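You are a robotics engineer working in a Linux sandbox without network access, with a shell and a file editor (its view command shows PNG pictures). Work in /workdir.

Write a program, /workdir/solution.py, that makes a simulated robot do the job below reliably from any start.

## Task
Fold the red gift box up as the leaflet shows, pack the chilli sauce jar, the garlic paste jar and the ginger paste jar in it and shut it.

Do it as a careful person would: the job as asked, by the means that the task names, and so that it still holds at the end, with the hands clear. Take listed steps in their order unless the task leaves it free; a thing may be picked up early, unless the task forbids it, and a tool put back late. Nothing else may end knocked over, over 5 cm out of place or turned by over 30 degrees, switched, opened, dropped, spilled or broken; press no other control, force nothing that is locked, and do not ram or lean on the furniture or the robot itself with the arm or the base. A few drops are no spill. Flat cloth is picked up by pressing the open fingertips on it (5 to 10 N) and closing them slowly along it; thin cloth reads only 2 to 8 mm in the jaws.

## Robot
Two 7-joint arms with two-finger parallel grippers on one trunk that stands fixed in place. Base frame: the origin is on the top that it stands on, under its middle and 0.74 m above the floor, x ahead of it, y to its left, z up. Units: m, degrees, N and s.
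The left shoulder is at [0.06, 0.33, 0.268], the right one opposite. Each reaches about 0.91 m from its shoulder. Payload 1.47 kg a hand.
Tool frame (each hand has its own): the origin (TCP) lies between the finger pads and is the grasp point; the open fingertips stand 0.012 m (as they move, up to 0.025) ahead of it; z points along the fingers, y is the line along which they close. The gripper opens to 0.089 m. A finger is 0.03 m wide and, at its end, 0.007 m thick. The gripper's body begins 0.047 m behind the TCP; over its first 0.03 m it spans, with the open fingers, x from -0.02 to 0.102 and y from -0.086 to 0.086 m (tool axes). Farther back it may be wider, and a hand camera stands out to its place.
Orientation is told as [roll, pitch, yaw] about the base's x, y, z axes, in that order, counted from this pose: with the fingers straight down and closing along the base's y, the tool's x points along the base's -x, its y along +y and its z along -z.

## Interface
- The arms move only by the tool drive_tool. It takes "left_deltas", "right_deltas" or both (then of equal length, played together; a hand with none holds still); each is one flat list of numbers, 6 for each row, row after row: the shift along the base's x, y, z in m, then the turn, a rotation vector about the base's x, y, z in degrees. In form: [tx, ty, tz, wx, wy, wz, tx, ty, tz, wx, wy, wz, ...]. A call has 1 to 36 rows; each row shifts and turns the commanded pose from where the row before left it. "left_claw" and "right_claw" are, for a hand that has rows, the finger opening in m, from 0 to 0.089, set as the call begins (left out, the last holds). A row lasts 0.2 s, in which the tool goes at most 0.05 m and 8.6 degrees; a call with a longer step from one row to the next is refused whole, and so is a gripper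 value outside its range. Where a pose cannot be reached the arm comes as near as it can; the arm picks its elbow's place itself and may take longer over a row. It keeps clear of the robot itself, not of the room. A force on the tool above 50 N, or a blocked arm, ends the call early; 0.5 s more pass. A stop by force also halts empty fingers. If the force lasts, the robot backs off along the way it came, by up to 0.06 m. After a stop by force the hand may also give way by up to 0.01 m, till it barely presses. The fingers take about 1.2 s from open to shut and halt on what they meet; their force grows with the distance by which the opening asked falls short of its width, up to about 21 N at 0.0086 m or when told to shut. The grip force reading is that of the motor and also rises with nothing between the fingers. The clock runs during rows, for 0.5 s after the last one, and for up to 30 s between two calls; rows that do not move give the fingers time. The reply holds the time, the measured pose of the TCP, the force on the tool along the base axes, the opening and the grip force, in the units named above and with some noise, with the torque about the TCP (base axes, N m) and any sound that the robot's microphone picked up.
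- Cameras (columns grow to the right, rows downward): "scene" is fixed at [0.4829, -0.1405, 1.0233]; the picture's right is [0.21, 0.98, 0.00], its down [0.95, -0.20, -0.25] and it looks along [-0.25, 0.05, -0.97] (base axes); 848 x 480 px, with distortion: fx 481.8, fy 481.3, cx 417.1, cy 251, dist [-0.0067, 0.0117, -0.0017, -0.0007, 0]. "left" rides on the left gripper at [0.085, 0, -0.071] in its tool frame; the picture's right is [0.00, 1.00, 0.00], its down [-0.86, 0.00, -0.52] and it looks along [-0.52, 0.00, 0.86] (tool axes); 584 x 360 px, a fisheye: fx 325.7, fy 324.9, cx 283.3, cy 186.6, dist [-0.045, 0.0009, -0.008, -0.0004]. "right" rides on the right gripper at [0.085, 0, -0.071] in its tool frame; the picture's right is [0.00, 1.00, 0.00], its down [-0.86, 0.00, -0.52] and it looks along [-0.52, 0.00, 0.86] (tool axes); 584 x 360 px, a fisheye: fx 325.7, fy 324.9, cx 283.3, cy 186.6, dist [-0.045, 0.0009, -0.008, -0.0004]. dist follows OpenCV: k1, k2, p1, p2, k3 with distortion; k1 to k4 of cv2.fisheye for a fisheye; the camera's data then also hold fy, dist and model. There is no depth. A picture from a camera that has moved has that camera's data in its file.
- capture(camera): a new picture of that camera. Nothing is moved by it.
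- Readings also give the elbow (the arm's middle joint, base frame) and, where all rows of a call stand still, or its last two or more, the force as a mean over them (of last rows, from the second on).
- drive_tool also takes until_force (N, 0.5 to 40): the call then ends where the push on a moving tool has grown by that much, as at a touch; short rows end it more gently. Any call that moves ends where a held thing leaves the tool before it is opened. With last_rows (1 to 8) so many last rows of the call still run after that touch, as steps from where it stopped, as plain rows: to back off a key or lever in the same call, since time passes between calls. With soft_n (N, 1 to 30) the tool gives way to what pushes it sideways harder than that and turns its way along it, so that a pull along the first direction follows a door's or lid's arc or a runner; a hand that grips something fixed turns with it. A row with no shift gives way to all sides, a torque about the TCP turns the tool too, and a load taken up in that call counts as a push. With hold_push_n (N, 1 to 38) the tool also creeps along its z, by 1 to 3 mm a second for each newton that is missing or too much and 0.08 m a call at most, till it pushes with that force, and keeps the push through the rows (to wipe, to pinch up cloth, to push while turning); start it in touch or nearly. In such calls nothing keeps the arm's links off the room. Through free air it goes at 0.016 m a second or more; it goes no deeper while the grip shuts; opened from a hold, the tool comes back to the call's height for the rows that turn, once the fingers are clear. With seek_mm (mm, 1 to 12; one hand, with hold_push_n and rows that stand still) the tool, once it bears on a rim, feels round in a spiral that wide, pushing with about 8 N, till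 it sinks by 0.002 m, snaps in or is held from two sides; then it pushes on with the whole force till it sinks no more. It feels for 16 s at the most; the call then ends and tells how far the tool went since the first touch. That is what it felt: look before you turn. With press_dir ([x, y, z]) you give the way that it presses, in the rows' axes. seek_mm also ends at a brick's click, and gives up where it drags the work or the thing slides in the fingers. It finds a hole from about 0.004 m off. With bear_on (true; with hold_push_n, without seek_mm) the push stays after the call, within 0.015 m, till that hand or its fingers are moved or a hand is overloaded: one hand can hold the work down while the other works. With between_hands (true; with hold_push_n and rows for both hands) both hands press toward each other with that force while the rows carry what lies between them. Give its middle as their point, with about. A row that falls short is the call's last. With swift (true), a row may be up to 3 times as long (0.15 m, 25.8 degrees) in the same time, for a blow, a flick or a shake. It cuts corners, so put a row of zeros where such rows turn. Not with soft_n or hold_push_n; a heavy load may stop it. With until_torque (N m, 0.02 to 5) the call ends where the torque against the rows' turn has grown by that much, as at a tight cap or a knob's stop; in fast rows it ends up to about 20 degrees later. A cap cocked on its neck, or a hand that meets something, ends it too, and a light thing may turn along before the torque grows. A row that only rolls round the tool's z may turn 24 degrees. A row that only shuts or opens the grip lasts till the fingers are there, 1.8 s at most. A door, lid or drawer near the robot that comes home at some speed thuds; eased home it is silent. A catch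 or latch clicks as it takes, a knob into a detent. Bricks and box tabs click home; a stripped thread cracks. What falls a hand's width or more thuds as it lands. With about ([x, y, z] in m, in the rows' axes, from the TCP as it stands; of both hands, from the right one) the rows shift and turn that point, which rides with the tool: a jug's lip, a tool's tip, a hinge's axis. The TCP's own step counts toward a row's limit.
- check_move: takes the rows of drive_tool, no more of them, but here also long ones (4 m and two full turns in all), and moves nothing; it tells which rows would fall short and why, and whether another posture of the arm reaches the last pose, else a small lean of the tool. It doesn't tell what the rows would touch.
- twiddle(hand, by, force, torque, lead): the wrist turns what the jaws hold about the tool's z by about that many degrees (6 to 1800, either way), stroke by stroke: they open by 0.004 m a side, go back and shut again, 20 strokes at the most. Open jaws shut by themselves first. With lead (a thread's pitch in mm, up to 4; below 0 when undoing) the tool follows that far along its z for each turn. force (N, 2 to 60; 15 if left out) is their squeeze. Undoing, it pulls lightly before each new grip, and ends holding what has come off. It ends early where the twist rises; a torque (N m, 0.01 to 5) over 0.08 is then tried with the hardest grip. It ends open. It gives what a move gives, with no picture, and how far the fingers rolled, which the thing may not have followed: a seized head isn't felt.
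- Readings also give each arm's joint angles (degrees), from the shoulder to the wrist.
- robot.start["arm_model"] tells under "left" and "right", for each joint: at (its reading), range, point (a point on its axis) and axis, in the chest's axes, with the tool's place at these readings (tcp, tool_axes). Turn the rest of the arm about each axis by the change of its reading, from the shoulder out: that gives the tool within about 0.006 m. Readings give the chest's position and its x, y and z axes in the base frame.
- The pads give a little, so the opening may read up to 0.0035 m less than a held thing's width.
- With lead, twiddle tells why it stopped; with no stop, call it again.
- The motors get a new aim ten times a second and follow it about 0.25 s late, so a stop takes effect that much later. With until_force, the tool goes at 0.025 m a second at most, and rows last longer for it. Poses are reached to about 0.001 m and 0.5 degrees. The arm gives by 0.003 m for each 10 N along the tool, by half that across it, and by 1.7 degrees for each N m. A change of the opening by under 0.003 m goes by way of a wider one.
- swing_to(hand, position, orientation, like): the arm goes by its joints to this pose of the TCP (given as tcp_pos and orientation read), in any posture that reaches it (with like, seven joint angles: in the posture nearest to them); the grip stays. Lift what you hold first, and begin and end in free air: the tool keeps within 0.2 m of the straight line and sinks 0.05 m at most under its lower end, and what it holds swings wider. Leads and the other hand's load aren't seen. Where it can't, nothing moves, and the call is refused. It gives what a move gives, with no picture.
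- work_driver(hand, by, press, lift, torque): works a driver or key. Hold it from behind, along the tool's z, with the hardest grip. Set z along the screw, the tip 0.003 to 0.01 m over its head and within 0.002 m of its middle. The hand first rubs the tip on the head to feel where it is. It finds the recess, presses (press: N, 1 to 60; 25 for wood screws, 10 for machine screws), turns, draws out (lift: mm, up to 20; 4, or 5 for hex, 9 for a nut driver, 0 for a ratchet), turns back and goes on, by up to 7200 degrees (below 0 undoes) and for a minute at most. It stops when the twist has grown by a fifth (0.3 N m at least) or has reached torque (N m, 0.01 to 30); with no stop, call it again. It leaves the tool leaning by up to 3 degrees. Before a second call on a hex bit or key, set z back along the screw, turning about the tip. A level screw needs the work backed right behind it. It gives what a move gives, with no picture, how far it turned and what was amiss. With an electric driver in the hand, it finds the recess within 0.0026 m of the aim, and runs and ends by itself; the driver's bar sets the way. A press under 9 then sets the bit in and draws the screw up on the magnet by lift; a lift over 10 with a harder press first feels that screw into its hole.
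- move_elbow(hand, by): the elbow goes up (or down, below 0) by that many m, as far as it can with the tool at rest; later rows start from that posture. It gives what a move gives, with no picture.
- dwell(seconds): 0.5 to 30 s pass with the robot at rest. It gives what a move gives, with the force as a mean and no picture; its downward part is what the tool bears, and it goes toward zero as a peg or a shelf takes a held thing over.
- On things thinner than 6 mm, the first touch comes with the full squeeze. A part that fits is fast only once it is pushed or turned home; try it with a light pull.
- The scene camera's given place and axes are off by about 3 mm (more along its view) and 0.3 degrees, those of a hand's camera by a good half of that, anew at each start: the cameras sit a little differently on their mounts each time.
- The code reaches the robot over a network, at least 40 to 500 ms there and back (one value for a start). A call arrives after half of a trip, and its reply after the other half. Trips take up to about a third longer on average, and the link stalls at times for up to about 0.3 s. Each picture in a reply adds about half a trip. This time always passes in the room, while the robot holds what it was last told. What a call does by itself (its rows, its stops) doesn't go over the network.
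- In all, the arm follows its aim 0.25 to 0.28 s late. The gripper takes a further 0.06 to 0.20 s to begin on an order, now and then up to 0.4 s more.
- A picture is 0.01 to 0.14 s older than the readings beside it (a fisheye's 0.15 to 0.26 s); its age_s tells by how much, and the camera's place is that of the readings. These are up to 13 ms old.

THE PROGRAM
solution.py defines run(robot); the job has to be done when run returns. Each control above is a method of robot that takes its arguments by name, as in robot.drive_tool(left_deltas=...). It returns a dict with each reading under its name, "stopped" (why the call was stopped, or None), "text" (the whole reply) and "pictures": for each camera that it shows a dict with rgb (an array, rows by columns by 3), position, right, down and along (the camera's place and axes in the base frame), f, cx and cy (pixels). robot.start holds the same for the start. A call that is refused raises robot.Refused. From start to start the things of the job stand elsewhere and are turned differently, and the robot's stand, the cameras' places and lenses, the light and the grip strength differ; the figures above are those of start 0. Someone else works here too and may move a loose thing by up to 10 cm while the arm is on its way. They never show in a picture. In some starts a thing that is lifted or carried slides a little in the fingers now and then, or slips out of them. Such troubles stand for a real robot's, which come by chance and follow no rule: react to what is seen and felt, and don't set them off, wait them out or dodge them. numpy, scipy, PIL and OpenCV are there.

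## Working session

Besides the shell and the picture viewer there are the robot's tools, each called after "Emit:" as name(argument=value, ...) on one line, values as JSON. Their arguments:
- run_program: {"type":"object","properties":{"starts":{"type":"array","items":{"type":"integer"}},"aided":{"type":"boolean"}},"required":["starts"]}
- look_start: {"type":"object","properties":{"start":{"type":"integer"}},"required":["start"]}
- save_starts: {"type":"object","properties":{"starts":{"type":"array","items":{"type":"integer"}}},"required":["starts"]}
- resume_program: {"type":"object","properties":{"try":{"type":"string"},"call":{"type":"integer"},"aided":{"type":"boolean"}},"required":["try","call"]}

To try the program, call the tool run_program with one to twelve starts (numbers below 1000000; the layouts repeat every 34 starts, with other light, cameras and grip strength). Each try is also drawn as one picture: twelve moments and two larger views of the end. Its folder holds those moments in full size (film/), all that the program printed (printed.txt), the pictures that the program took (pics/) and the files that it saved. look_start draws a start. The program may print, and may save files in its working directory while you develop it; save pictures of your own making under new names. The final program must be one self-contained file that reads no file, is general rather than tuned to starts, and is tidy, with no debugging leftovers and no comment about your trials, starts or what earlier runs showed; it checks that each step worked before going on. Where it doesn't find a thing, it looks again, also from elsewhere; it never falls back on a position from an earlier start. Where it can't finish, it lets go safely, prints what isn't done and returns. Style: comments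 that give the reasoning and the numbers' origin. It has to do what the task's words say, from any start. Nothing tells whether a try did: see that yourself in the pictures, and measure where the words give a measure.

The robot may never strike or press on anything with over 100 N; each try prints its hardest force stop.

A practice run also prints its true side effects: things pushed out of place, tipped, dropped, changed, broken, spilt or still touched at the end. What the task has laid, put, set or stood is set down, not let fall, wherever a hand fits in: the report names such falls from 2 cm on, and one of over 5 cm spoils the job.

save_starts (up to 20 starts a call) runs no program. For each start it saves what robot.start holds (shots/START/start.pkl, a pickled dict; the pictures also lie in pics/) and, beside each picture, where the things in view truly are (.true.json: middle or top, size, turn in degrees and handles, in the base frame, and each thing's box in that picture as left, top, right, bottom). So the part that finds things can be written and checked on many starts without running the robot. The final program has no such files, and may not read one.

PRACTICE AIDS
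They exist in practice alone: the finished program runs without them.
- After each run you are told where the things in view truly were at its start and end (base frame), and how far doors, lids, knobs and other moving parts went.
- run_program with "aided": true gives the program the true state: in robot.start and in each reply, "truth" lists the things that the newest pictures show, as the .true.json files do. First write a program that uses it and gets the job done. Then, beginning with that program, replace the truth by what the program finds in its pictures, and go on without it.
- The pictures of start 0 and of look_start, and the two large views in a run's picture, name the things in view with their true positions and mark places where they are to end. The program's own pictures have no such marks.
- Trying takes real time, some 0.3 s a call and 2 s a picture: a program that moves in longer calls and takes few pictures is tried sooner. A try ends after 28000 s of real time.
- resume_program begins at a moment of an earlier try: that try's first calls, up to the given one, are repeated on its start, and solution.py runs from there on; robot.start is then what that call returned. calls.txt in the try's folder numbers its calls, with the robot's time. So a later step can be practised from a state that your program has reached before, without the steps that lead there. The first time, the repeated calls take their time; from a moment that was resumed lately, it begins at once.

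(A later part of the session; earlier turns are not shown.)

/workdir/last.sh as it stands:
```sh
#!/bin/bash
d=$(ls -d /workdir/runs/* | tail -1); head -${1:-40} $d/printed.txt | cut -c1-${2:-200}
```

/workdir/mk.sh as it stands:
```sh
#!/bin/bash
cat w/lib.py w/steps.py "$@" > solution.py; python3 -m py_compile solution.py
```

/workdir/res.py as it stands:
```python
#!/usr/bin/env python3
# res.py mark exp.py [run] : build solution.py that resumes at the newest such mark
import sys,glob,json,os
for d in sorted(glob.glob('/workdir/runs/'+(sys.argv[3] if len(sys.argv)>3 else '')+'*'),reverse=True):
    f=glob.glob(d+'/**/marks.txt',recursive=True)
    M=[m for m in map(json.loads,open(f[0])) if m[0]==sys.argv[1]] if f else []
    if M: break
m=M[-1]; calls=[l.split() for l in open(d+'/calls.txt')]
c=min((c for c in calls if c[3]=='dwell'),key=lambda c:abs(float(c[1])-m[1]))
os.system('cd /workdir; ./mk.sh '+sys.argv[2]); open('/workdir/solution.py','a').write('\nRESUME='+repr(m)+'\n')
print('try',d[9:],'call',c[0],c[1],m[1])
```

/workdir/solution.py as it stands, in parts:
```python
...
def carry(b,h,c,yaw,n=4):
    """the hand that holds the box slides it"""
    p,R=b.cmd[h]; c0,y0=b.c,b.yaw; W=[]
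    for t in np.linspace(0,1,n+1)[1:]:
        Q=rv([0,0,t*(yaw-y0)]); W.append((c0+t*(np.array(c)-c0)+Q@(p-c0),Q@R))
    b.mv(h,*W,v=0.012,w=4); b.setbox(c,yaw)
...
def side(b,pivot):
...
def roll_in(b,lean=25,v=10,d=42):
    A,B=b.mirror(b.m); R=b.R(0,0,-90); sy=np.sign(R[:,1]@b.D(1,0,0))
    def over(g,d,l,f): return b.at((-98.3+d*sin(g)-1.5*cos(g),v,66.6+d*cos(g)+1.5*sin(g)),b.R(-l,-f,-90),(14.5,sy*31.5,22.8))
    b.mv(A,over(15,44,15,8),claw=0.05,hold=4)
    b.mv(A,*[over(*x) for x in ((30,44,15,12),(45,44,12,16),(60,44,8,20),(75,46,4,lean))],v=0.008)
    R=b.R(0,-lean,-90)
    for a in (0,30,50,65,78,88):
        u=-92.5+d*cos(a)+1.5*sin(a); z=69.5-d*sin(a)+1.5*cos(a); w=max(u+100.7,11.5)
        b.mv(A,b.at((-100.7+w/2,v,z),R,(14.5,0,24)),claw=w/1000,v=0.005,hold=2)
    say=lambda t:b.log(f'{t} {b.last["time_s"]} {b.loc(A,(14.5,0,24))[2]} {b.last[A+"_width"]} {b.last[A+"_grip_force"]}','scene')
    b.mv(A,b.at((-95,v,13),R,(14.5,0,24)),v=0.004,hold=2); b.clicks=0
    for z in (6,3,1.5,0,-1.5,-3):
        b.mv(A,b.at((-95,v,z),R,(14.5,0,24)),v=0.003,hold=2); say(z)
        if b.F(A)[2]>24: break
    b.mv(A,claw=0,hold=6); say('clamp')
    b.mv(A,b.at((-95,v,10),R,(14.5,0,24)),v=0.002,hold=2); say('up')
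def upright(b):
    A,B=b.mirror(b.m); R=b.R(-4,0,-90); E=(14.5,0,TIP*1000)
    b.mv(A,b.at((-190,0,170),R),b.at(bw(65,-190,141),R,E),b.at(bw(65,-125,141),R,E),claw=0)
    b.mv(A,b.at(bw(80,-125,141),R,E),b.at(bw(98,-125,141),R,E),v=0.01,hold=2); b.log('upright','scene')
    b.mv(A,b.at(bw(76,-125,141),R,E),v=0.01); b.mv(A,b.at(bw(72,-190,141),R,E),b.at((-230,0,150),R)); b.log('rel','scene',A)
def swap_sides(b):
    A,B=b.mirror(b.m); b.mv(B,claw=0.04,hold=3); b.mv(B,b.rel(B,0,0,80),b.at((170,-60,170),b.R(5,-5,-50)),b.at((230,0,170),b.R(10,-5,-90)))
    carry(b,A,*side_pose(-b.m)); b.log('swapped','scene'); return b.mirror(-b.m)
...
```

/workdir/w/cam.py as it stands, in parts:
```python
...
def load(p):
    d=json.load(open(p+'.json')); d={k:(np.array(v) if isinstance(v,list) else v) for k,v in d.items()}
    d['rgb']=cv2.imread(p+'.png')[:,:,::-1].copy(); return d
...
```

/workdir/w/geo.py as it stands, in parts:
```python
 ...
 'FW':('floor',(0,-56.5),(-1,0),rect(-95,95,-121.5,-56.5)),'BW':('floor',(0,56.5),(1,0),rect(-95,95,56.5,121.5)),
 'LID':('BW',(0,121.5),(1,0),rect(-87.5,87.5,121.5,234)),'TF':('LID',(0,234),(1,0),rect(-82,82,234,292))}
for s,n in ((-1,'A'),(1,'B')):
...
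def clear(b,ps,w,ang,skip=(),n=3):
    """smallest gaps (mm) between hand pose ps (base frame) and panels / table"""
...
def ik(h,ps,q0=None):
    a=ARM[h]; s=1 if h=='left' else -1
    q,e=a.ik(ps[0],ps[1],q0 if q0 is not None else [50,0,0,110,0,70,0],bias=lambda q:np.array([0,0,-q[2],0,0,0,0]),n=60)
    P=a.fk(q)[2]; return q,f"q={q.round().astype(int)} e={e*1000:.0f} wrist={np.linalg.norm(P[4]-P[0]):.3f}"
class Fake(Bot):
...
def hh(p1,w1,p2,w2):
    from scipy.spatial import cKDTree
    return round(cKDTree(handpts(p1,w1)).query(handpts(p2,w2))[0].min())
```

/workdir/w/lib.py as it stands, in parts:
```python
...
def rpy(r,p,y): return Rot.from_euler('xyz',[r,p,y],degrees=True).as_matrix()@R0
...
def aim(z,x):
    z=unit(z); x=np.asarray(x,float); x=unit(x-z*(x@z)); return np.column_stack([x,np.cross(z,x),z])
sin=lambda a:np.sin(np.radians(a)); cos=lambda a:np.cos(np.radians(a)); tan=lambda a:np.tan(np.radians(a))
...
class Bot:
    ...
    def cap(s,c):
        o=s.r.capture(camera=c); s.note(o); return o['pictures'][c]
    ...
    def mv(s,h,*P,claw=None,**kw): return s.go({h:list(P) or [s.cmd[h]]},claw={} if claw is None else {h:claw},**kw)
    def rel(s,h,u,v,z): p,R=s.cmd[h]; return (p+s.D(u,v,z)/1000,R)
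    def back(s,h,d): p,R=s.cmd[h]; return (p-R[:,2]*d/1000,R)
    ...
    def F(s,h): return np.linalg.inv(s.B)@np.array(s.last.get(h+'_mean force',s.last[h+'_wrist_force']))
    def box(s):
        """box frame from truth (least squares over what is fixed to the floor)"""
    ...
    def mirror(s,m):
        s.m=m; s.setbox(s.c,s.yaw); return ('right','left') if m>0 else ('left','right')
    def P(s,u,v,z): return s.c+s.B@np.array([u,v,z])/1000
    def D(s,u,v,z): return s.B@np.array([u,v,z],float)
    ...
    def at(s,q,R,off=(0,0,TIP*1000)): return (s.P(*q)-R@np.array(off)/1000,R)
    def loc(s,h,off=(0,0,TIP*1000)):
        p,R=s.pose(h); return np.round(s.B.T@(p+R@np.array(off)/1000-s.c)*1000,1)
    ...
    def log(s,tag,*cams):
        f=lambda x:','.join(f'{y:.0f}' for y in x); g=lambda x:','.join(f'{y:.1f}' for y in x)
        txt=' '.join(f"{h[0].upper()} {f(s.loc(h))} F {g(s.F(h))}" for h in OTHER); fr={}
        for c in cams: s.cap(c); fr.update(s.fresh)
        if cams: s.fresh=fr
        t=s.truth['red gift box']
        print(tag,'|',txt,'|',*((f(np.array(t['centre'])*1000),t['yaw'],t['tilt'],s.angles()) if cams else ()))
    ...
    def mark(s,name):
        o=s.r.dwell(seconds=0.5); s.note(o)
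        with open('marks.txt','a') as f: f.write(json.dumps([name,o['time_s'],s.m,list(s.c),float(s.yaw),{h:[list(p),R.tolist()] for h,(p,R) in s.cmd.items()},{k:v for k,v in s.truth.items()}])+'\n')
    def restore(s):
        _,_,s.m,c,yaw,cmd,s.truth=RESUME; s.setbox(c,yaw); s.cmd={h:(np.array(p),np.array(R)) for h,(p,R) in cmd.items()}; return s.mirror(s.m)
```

```bash
cd /workdir
python3 - <<'E'
s=open('w/steps.py').read()
i=s.index("    for a in (0,30,50,65,78,88):"); j=s.index("def upright")
s=s[:i]+'''    E=(14.5,0,24); say=lambda t:b.log(f'{t} {b.last["time_s"]} {b.loc(A,E)[2]} {b.last[A+"_width"]} {b.last[A+"_grip_force"]}','scene')
    for a,d in ((0,42),(30,43),(48,46),(63,51)):
        u=-92.5+d*cos(a)+1.5*sin(a); z=68.5-d*sin(a)+1.5*cos(a); w=u+100.7
        b.mv(A,b.at((-100.7+w/2,v,z),R,E),claw=w/1000,v=0.005,hold=2)
    say('arc'); b.clicks=0
    for u,z,w in ((-90,27,17),(-94,33,8),(-95,36,0)):
        b.mv(A,b.at((u,v,z),R,E),claw=w/1000,v=0.001,hold=2); say('close')
        if b.last[A+'_width']<0.013: break
    b.mv(A,b.at((-95,v,12),R,E),claw=0.0115,v=0.004,hold=2)
    for z in (7,4.5,2.5,0.5,-1.5,-3):
        if b.clicks>=2 or b.F(A)[2]>22: break
        b.mv(A,b.at((-95,v,z),R,E),v=0.003,hold=2); say(z)
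    b.mv(A,claw=0,hold=6); say('clamp')
    b.mv(A,b.at((-95,v,b.loc(A,E)[2]+0.5),R,E),v=0.002,hold=2); say('up')
'''+s[j:]
open('w/steps.py','w').write(s)
E
cat > w/e13.py <<'E'
def run(robot):
    b=Bot(robot); A,B=b.restore(); upright(b); side(b,233); b.mark('up90'); roll_in(b); b.mark('side1')
    if b.clicks<2: return
    A,B=swap_sides(b); side(b,100); roll_in(b); b.mark('side2')
    b.mv(A,claw=0.03,hold=5); b.mv(A,b.back(A,80)); b.log('off','scene',A)
E
./res.py held w/e13.py 035
```

```text
try runs/035_start7 call 171 347.1 347.1
```

Emit:
resume_program(try="runs/035_start7", call=171, aided=true)

```text
start 7: the program ran to its end; ended at 471 s after 71 calls; force stops 0; side effects: gift right side is still touched; gift right roll is still touched; gift right inner is still touched; picture: runs/044_start7/film.png
truly, at the start (base frame, m): red gift box middle [0.271, 0.104, 0.002], turned 108.0 degrees; chilli sauce jar middle [0.332, 0.442, 0.02], turned 41.0 degrees; red gift box inside top [0.267, 0.103, 0.003], turned 108.0 degrees; garlic paste jar middle [0.227, 0.437, 0.02], turned 171.0 degrees; ginger paste jar middle [0.085, -0.189, 0.02], turned -48.0 degrees; red gift box left front ear middle [0.392, 0.018, 0.002], turned to -0.0 degrees (shut 90.0, open 0.0); red gift box left wall top middle [0.323, -0.054, 0.002], turned to 0.0 degrees (shut 90.0, open 0.0); red gift box left outer wall middle [0.312, -0.02, 0.002], turned to -0.0 degrees (shut 90.0, open 0.0); red gift box left inner wall middle [0.335, -0.088, 0.002], turned to 0.0 degrees (shut 90.0, open 0.0); red gift box front wall middle [0.355, 0.132, 0.002], turned to 0.0 degrees (shut 90.0, open 0.0); red gift box left back ear middle [0.226, -0.037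, 0.002], turned to 0.0 degrees (shut 90.0, open 0.0); red gift box right inner wall middle [0.207, 0.296, 0.002], turned to 0.0 degrees (shut 90.0, open 0.0); red gift box right front ear middle [0.316, 0.246, 0.002], turned to -0.0 degrees (shut 90.0, open 0.0); red gift box right wall top middle [0.218, 0.263, 0.002], turned to 0.0 degrees (shut 90.0, open 0.0); red gift box back wall middle [0.186, 0.076, 0.002], turned to -0.0 degrees (shut 90.0, open 0.0); red gift box right outer wall middle [0.23, 0.228, 0.002], turned to -0.0 degrees (shut 90.0, open 0.0)
truly, at the end (base frame, m): red gift box middle [0.274, 0.0, 0.003], turned 102.0 degrees; chilli sauce jar middle [0.332, 0.442, 0.02], turned 41.0 degrees; red gift box inside top [0.27, -0.001, 0.005], turned 102.0 degrees; garlic paste jar middle [0.227, 0.437, 0.02], turned 171.0 degrees; ginger paste jar middle [0.085, -0.189, 0.02], turned -48.0 degrees; red gift box right inner wall middle [0.256, 0.09, 0.037], turned to 99.5 degrees (shut 90.0, open 0.0); red gift box right outer wall middle [0.254, 0.097, 0.036], turned to 89.7 degrees (shut 90.0, open 0.0); red gift box right back ear middle [0.221, 0.086, 0.038], turned to 89.5 degrees (shut 90.0, open 0.0); red gift box right wall top middle [0.256, 0.094, 0.069], turned to 80.8 degrees (shut 90.0, open 0.0); red gift box right front ear middle [0.286, 0.1, 0.034], turned to 89.5 degrees (shut 90.0, open 0.0); red gift box left wall top middle [0.295, -0.093, 0.069], turned to 82.0 degrees (shut 90.0, open 0.0); red gift box left inner wall middle [0.293, -0.089, 0.037], turned to 97.3 degrees (shut 90.0, open 0.0); red gift box left outer wall middle [0.295, -0.096, 0.036], turned to 89.6 degrees (shut 90.0, open 0.0); red gift box left front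 ear middle [0.325, -0.086, 0.034], turned to 89.5 degrees (shut 90.0, open 0.0); red gift box left lid wing middle [0.234, -0.122, 0.125], turned to 0.3 degrees (shut 90.0, open 0.0); red gift box left back ear middle [0.26, -0.1, 0.038], turned to 89.5 degrees (shut 90.0, open 0.0)
truly, parts that move: red gift box left front ear turns from 90 (shut) to 0 (open) degrees: -0 at the start, -0 to 93.2 on the way, 89.5 at the end; red gift box left wall top turns from 90 (shut) to 0 (open) degrees: 0 at the start, 0 to 91.4 on the way, 82 at the end; red gift box left outer wall turns from 90 (shut) to 0 (open) degrees: -0 at the start, -0 to 90.5 on the way, 89.6 at the end; red gift box left inner wall turns from 90 (shut) to 0 (open) degrees: 0 at the start, 0 to 105.9 on the way, 97.3 at the end; red gift box front wall turns from 90 (shut) to 0 (open) degrees: 0 at the start, 0 to 89.6 on the way, 88.8 at the end; red gift box left back ear turns from 90 (shut) to 0 (open) degrees: 0 at the start, 0 to 91 on the way, 89.5 at the end; red gift box right inner wall turns from 90 (shut) to 0 (open) degrees: 0 at the start, 0 to 109.7 on the way, 99.5 at the end; red gift box right front ear turns from 90 (shut) to 0 (open) degrees: -0 at the start, -0 to 91.3 on the way, 89.5 at the end
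83 FW=88 LBE=90 LFE=93 LOW=1 RBE=90 RFE=90 RIW=108 RLW=1 ROW=90 RWT=70
4.5 401.6 10.2 0.0122 0.1 | L -94,21,16 F 0.2,4.3,14.3 R 68,-57,22 F -1.8,0.1,-0.6 | 275,0,2 78.0 0 BW=83 FW=88 LBE=90 LFE=93 LOW=1 RBE=90 RFE=90 RIW=108 RLW=1 ROW=90 RWT=70
2.5 403.5 9.6 0.0115 0.1 | L -94,20,15 F -1.4,5.2,19.2 R 68,-57,22 F -1.8,-0.7,-1.0 | 275,0,2 78.0 0 BW=83 FW=88 LBE=90 LFE=93 LOW=1 RBE=90 RFE=90 RIW=108 RLW=1 ROW=90 RWT=70
0.5 405.4 9.4 0.0119 0.3 | L -94,20,15 F -2.2,4.5,22.1 R 68,-57,22 F -1.4,-0.6,-0.6 | 276,0,2 78.0 0 BW=83 FW=88 LBE=90 LFE=93 LOW=1 RBE=90 RFE=90 RIW=108 RLW=1 ROW=90 RWT=70
clamp 408.4 8.8 0.0092 19.9 | L -94,20,14 F -2.9,4.7,22.9 R 69,-58,22 F 0.3,-1.8,-0.1 | 275,-1,2 78.0 0 BW=83 FW=88 LBE=90 LFE=93 LOW=1 RBE=90 RFE=90 RIW=101 RLW=1 ROW=90 RWT=79
  ** heard: click, click 411.4
up 411.4 10.4 0.0096 19.4 | L -96,23,16 F 2.8,-1.5,-1.0 R 67,-56,22 F -2.7,1.6,0.6 | 273,1,3 78.0 1 BW=83 FW=89 LBE=90 LFE=93 LOW=1 RBE=90 RFE=90 RIW=100 RLW=1 ROW=90 RWT=80
swapped | L -95,23,17 F 0.1,0.2,2.1 R 208,94,171 F -0.2,-0.8,0.6 | 273,0,3 102.0 2 BW=83 FW=89 LBE=90 LID=1 RBE=90 RFE=90 RIW=100 RLW=1 ROW=90 RWT=80
90 | L 96,22,17 F 0.7,0.3,3.8 R -102,-4,112 F -0.5,0.3,-0.1 | 274,1,3 102.0 2 LFE=93 LIW=5 LOW=89 LWT=6 RBE=90 RFE=90 RIW=100 RLW=1 ROW=90 RWT=80
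arc 446.6 23.7 0.0324 0.3 | L 96,22,16 F -0.0,-0.7,3.3 R -84,23,30 F 0.9,-0.6,1.3 | 274,0,3 102.0 2 LBE=90 LFE=93 LIW=62 LOW=90 LWT=91 RBE=90 RFE=90 RIW=100 ROW=90 RWT=80
close 450.2 26.2 0.0218 8.4 | L 95,22,16 F -0.1,0.1,4.0 R -89,24,32 F 1.5,-0.2,-0.1 | 274,0,4 102.0 2 LBE=89 LFE=89 LIW=77 LOW=89 LWT=88 RBE=90 RFE=90 RIW=100 ROW=90 RWT=80
close 454.2 32.6 0.0103 3.2 | L 96,22,17 F 1.5,-0.1,5.1 R -94,22,38 F -2.5,0.9,-2.6 | 274,0,6 102.0 3 LBE=90 LFE=90 LIW=106 LOW=90 LWT=73 RBE=90 RFE=90 RIW=100 ROW=90 RWT=81
  ** heard: click, click 458.8
7 458.8 10.1 0.0116 0.1 | L 95,22,16 F 0.1,0.0,3.5 R -94,22,16 F -0.5,1.2,8.5 | 274,0,3 102.0 2 LBE=90 LFE=90 LIW=98 LOW=90 LWT=81 RBE=90 RFE=90 RIW=100 RLW=1 ROW=90 RWT=81
clamp 461.9 9.9 0.0097 19.9 | L 96,21,16 F 0.4,-0.7,3.0 R -94,22,16 F -3.0,1.9,9.6 | 275,1,3 102.0 1 LBE=90 LFE=90 LIW=98 LOW=90 LWT=82 RBE=90 RFE=90 RIW=100 RLW=1 ROW=90 RWT=81
up 464.0 11.0 0.0097 19.8 | L 96,22,17 F 0.3,-0.3,4.4 R -95,23,17 F 0.9,-1.0,-0.7 | 273,0,4 102.0 2 LBE=90 LFE=90 LIW=98 LOW=90 LWT=82 RBE=90 RFE=90 RIW=100 RLW=1 ROW=90 RWT=81
off | L 96,22,16 F -1.6,-0.1,3.6 R -95,-8,88 F 0.5,-0.9,0.6 | 274,0,3 102.0 2 LBE=90 LFE=90 LIW=97 LOW=90 LWT=82 RBE=90 RFE=90 RIW=100 ROW=90 RWT=81
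```

```bash
cd /workdir; ./last.sh 14 220
```

```text
upright | L -126,55,141 F -0.4,0.8,0.6 R 66,-58,22 F 0.6,-1.1,-0.8 | 276,2,2 78.0 1 BW=92 FW=89 LBE=90 LFE=93 LID=4 RBE=91 RLW=4
rel | L -229,1,151 F 0.3,-0.1,-0.2 R 66,-58,22 F -0.5,0.3,0.8 | 276,2,2 78.0 0 BW=84 FW=88 LBE=90 LFE=93 LID=1 RFE=91 RLW=2
90 | L -105,-2,112 F -0.5,0.3,0.2 R 67,-57,22 F 0.6,-0.0,-0.1 | 275,1,2 78.0 0 FW=88 LBE=90 LFE=93 LOW=1 RBE=91 RFE=91 RIW=6 RLW=2 ROW=88 RWT=6
arc 387.9 24.2 0.0322 0.4 | L -85,23,30 F 1.1,0.1,1.2 R 68,-57,22 F -0.3,0.0,-0.3 | 275,-1,2 78.0 0 BW=84 FW=88 LBE=90 LFE=93 LOW=1 RBE=89 RFE=90 RIW=62 RLW=1 ROW=89 RWT=91
close 391.5 26.4 0.0206 7.5 | L -90,23,32 F 1.7,-0.1,-1.1 R 68,-57,22 F -1.6,0.3,0.4 | 275,0,3 78.0 0 BW=84 FW=88 LBE=90 LFE=93 LOW=1 RBE=89 RFE=89 RIW=79 RLW=1 ROW=89 RWT=87
close 395.1 33.8 0.0096 13.6 | L -95,23,40 F 1.5,-1.9,-4.8 R 68,-57,23 F -1.7,2.2,3.7 | 274,0,7 78.0 2 BW=84 FW=90 LBE=90 LFE=93 LOW=1 RBE=90 RFE=90 RIW=110 RLW=1 ROW=90 RWT=70
7 399.6 11.0 0.0122 0.6 | L -94,22,17 F 1.5,2.0,8.2 R 68,-57,22 F -2.8,0.2,-0.8 | 275,0,2 78.0 0 BW=83 FW=88 LBE=90 LFE=93 LOW=1 RBE=90 RFE=90 RIW=108 RLW=1 ROW=90 RWT=70
4.5 401.6 10.2 0.0122 0.1 | L -94,21,16 F 0.2,4.3,14.3 R 68,-57,22 F -1.8,0.1,-0.6 | 275,0,2 78.0 0 BW=83 FW=88 LBE=90 LFE=93 LOW=1 RBE=90 RFE=90 RIW=108 RLW=1 ROW=90 RWT=70
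2.5 403.5 9.6 0.0115 0.1 | L -94,20,15 F -1.4,5.2,19.2 R 68,-57,22 F -1.8,-0.7,-1.0 | 275,0,2 78.0 0 BW=83 FW=88 LBE=90 LFE=93 LOW=1 RBE=90 RFE=90 RIW=108 RLW=1 ROW=90 RWT=70
0.5 405.4 9.4 0.0119 0.3 | L -94,20,15 F -2.2,4.5,22.1 R 68,-57,22 F -1.4,-0.6,-0.6 | 276,0,2 78.0 0 BW=83 FW=88 LBE=90 LFE=93 LOW=1 RBE=90 RFE=90 RIW=108 RLW=1 ROW=90 RWT=70
clamp 408.4 8.8 0.0092 19.9 | L -94,20,14 F -2.9,4.7,22.9 R 69,-58,22 F 0.3,-1.8,-0.1 | 275,-1,2 78.0 0 BW=83 FW=88 LBE=90 LFE=93 LOW=1 RBE=90 RFE=90 RIW=101 RLW=1 ROW=90 RWT=79
  ** heard: click, click 411.4
up 411.4 10.4 0.0096 19.4 | L -96,23,16 F 2.8,-1.5,-1.0 R 67,-56,22 F -2.7,1.6,0.6 | 273,1,3 78.0 1 BW=83 FW=89 LBE=90 LFE=93 LOW=1 RBE=90 RFE=90 RIW=100 RLW=1 ROW=90 RWT=80
swapped | L -95,23,17 F 0.1,0.2,2.1 R 208,94,171 F -0.2,-0.8,0.6 | 273,0,3 102.0 2 BW=83 FW=89 LBE=90 LID=1 RBE=90 RFE=90 RIW=100 RLW=1 ROW=90 RWT=80
```

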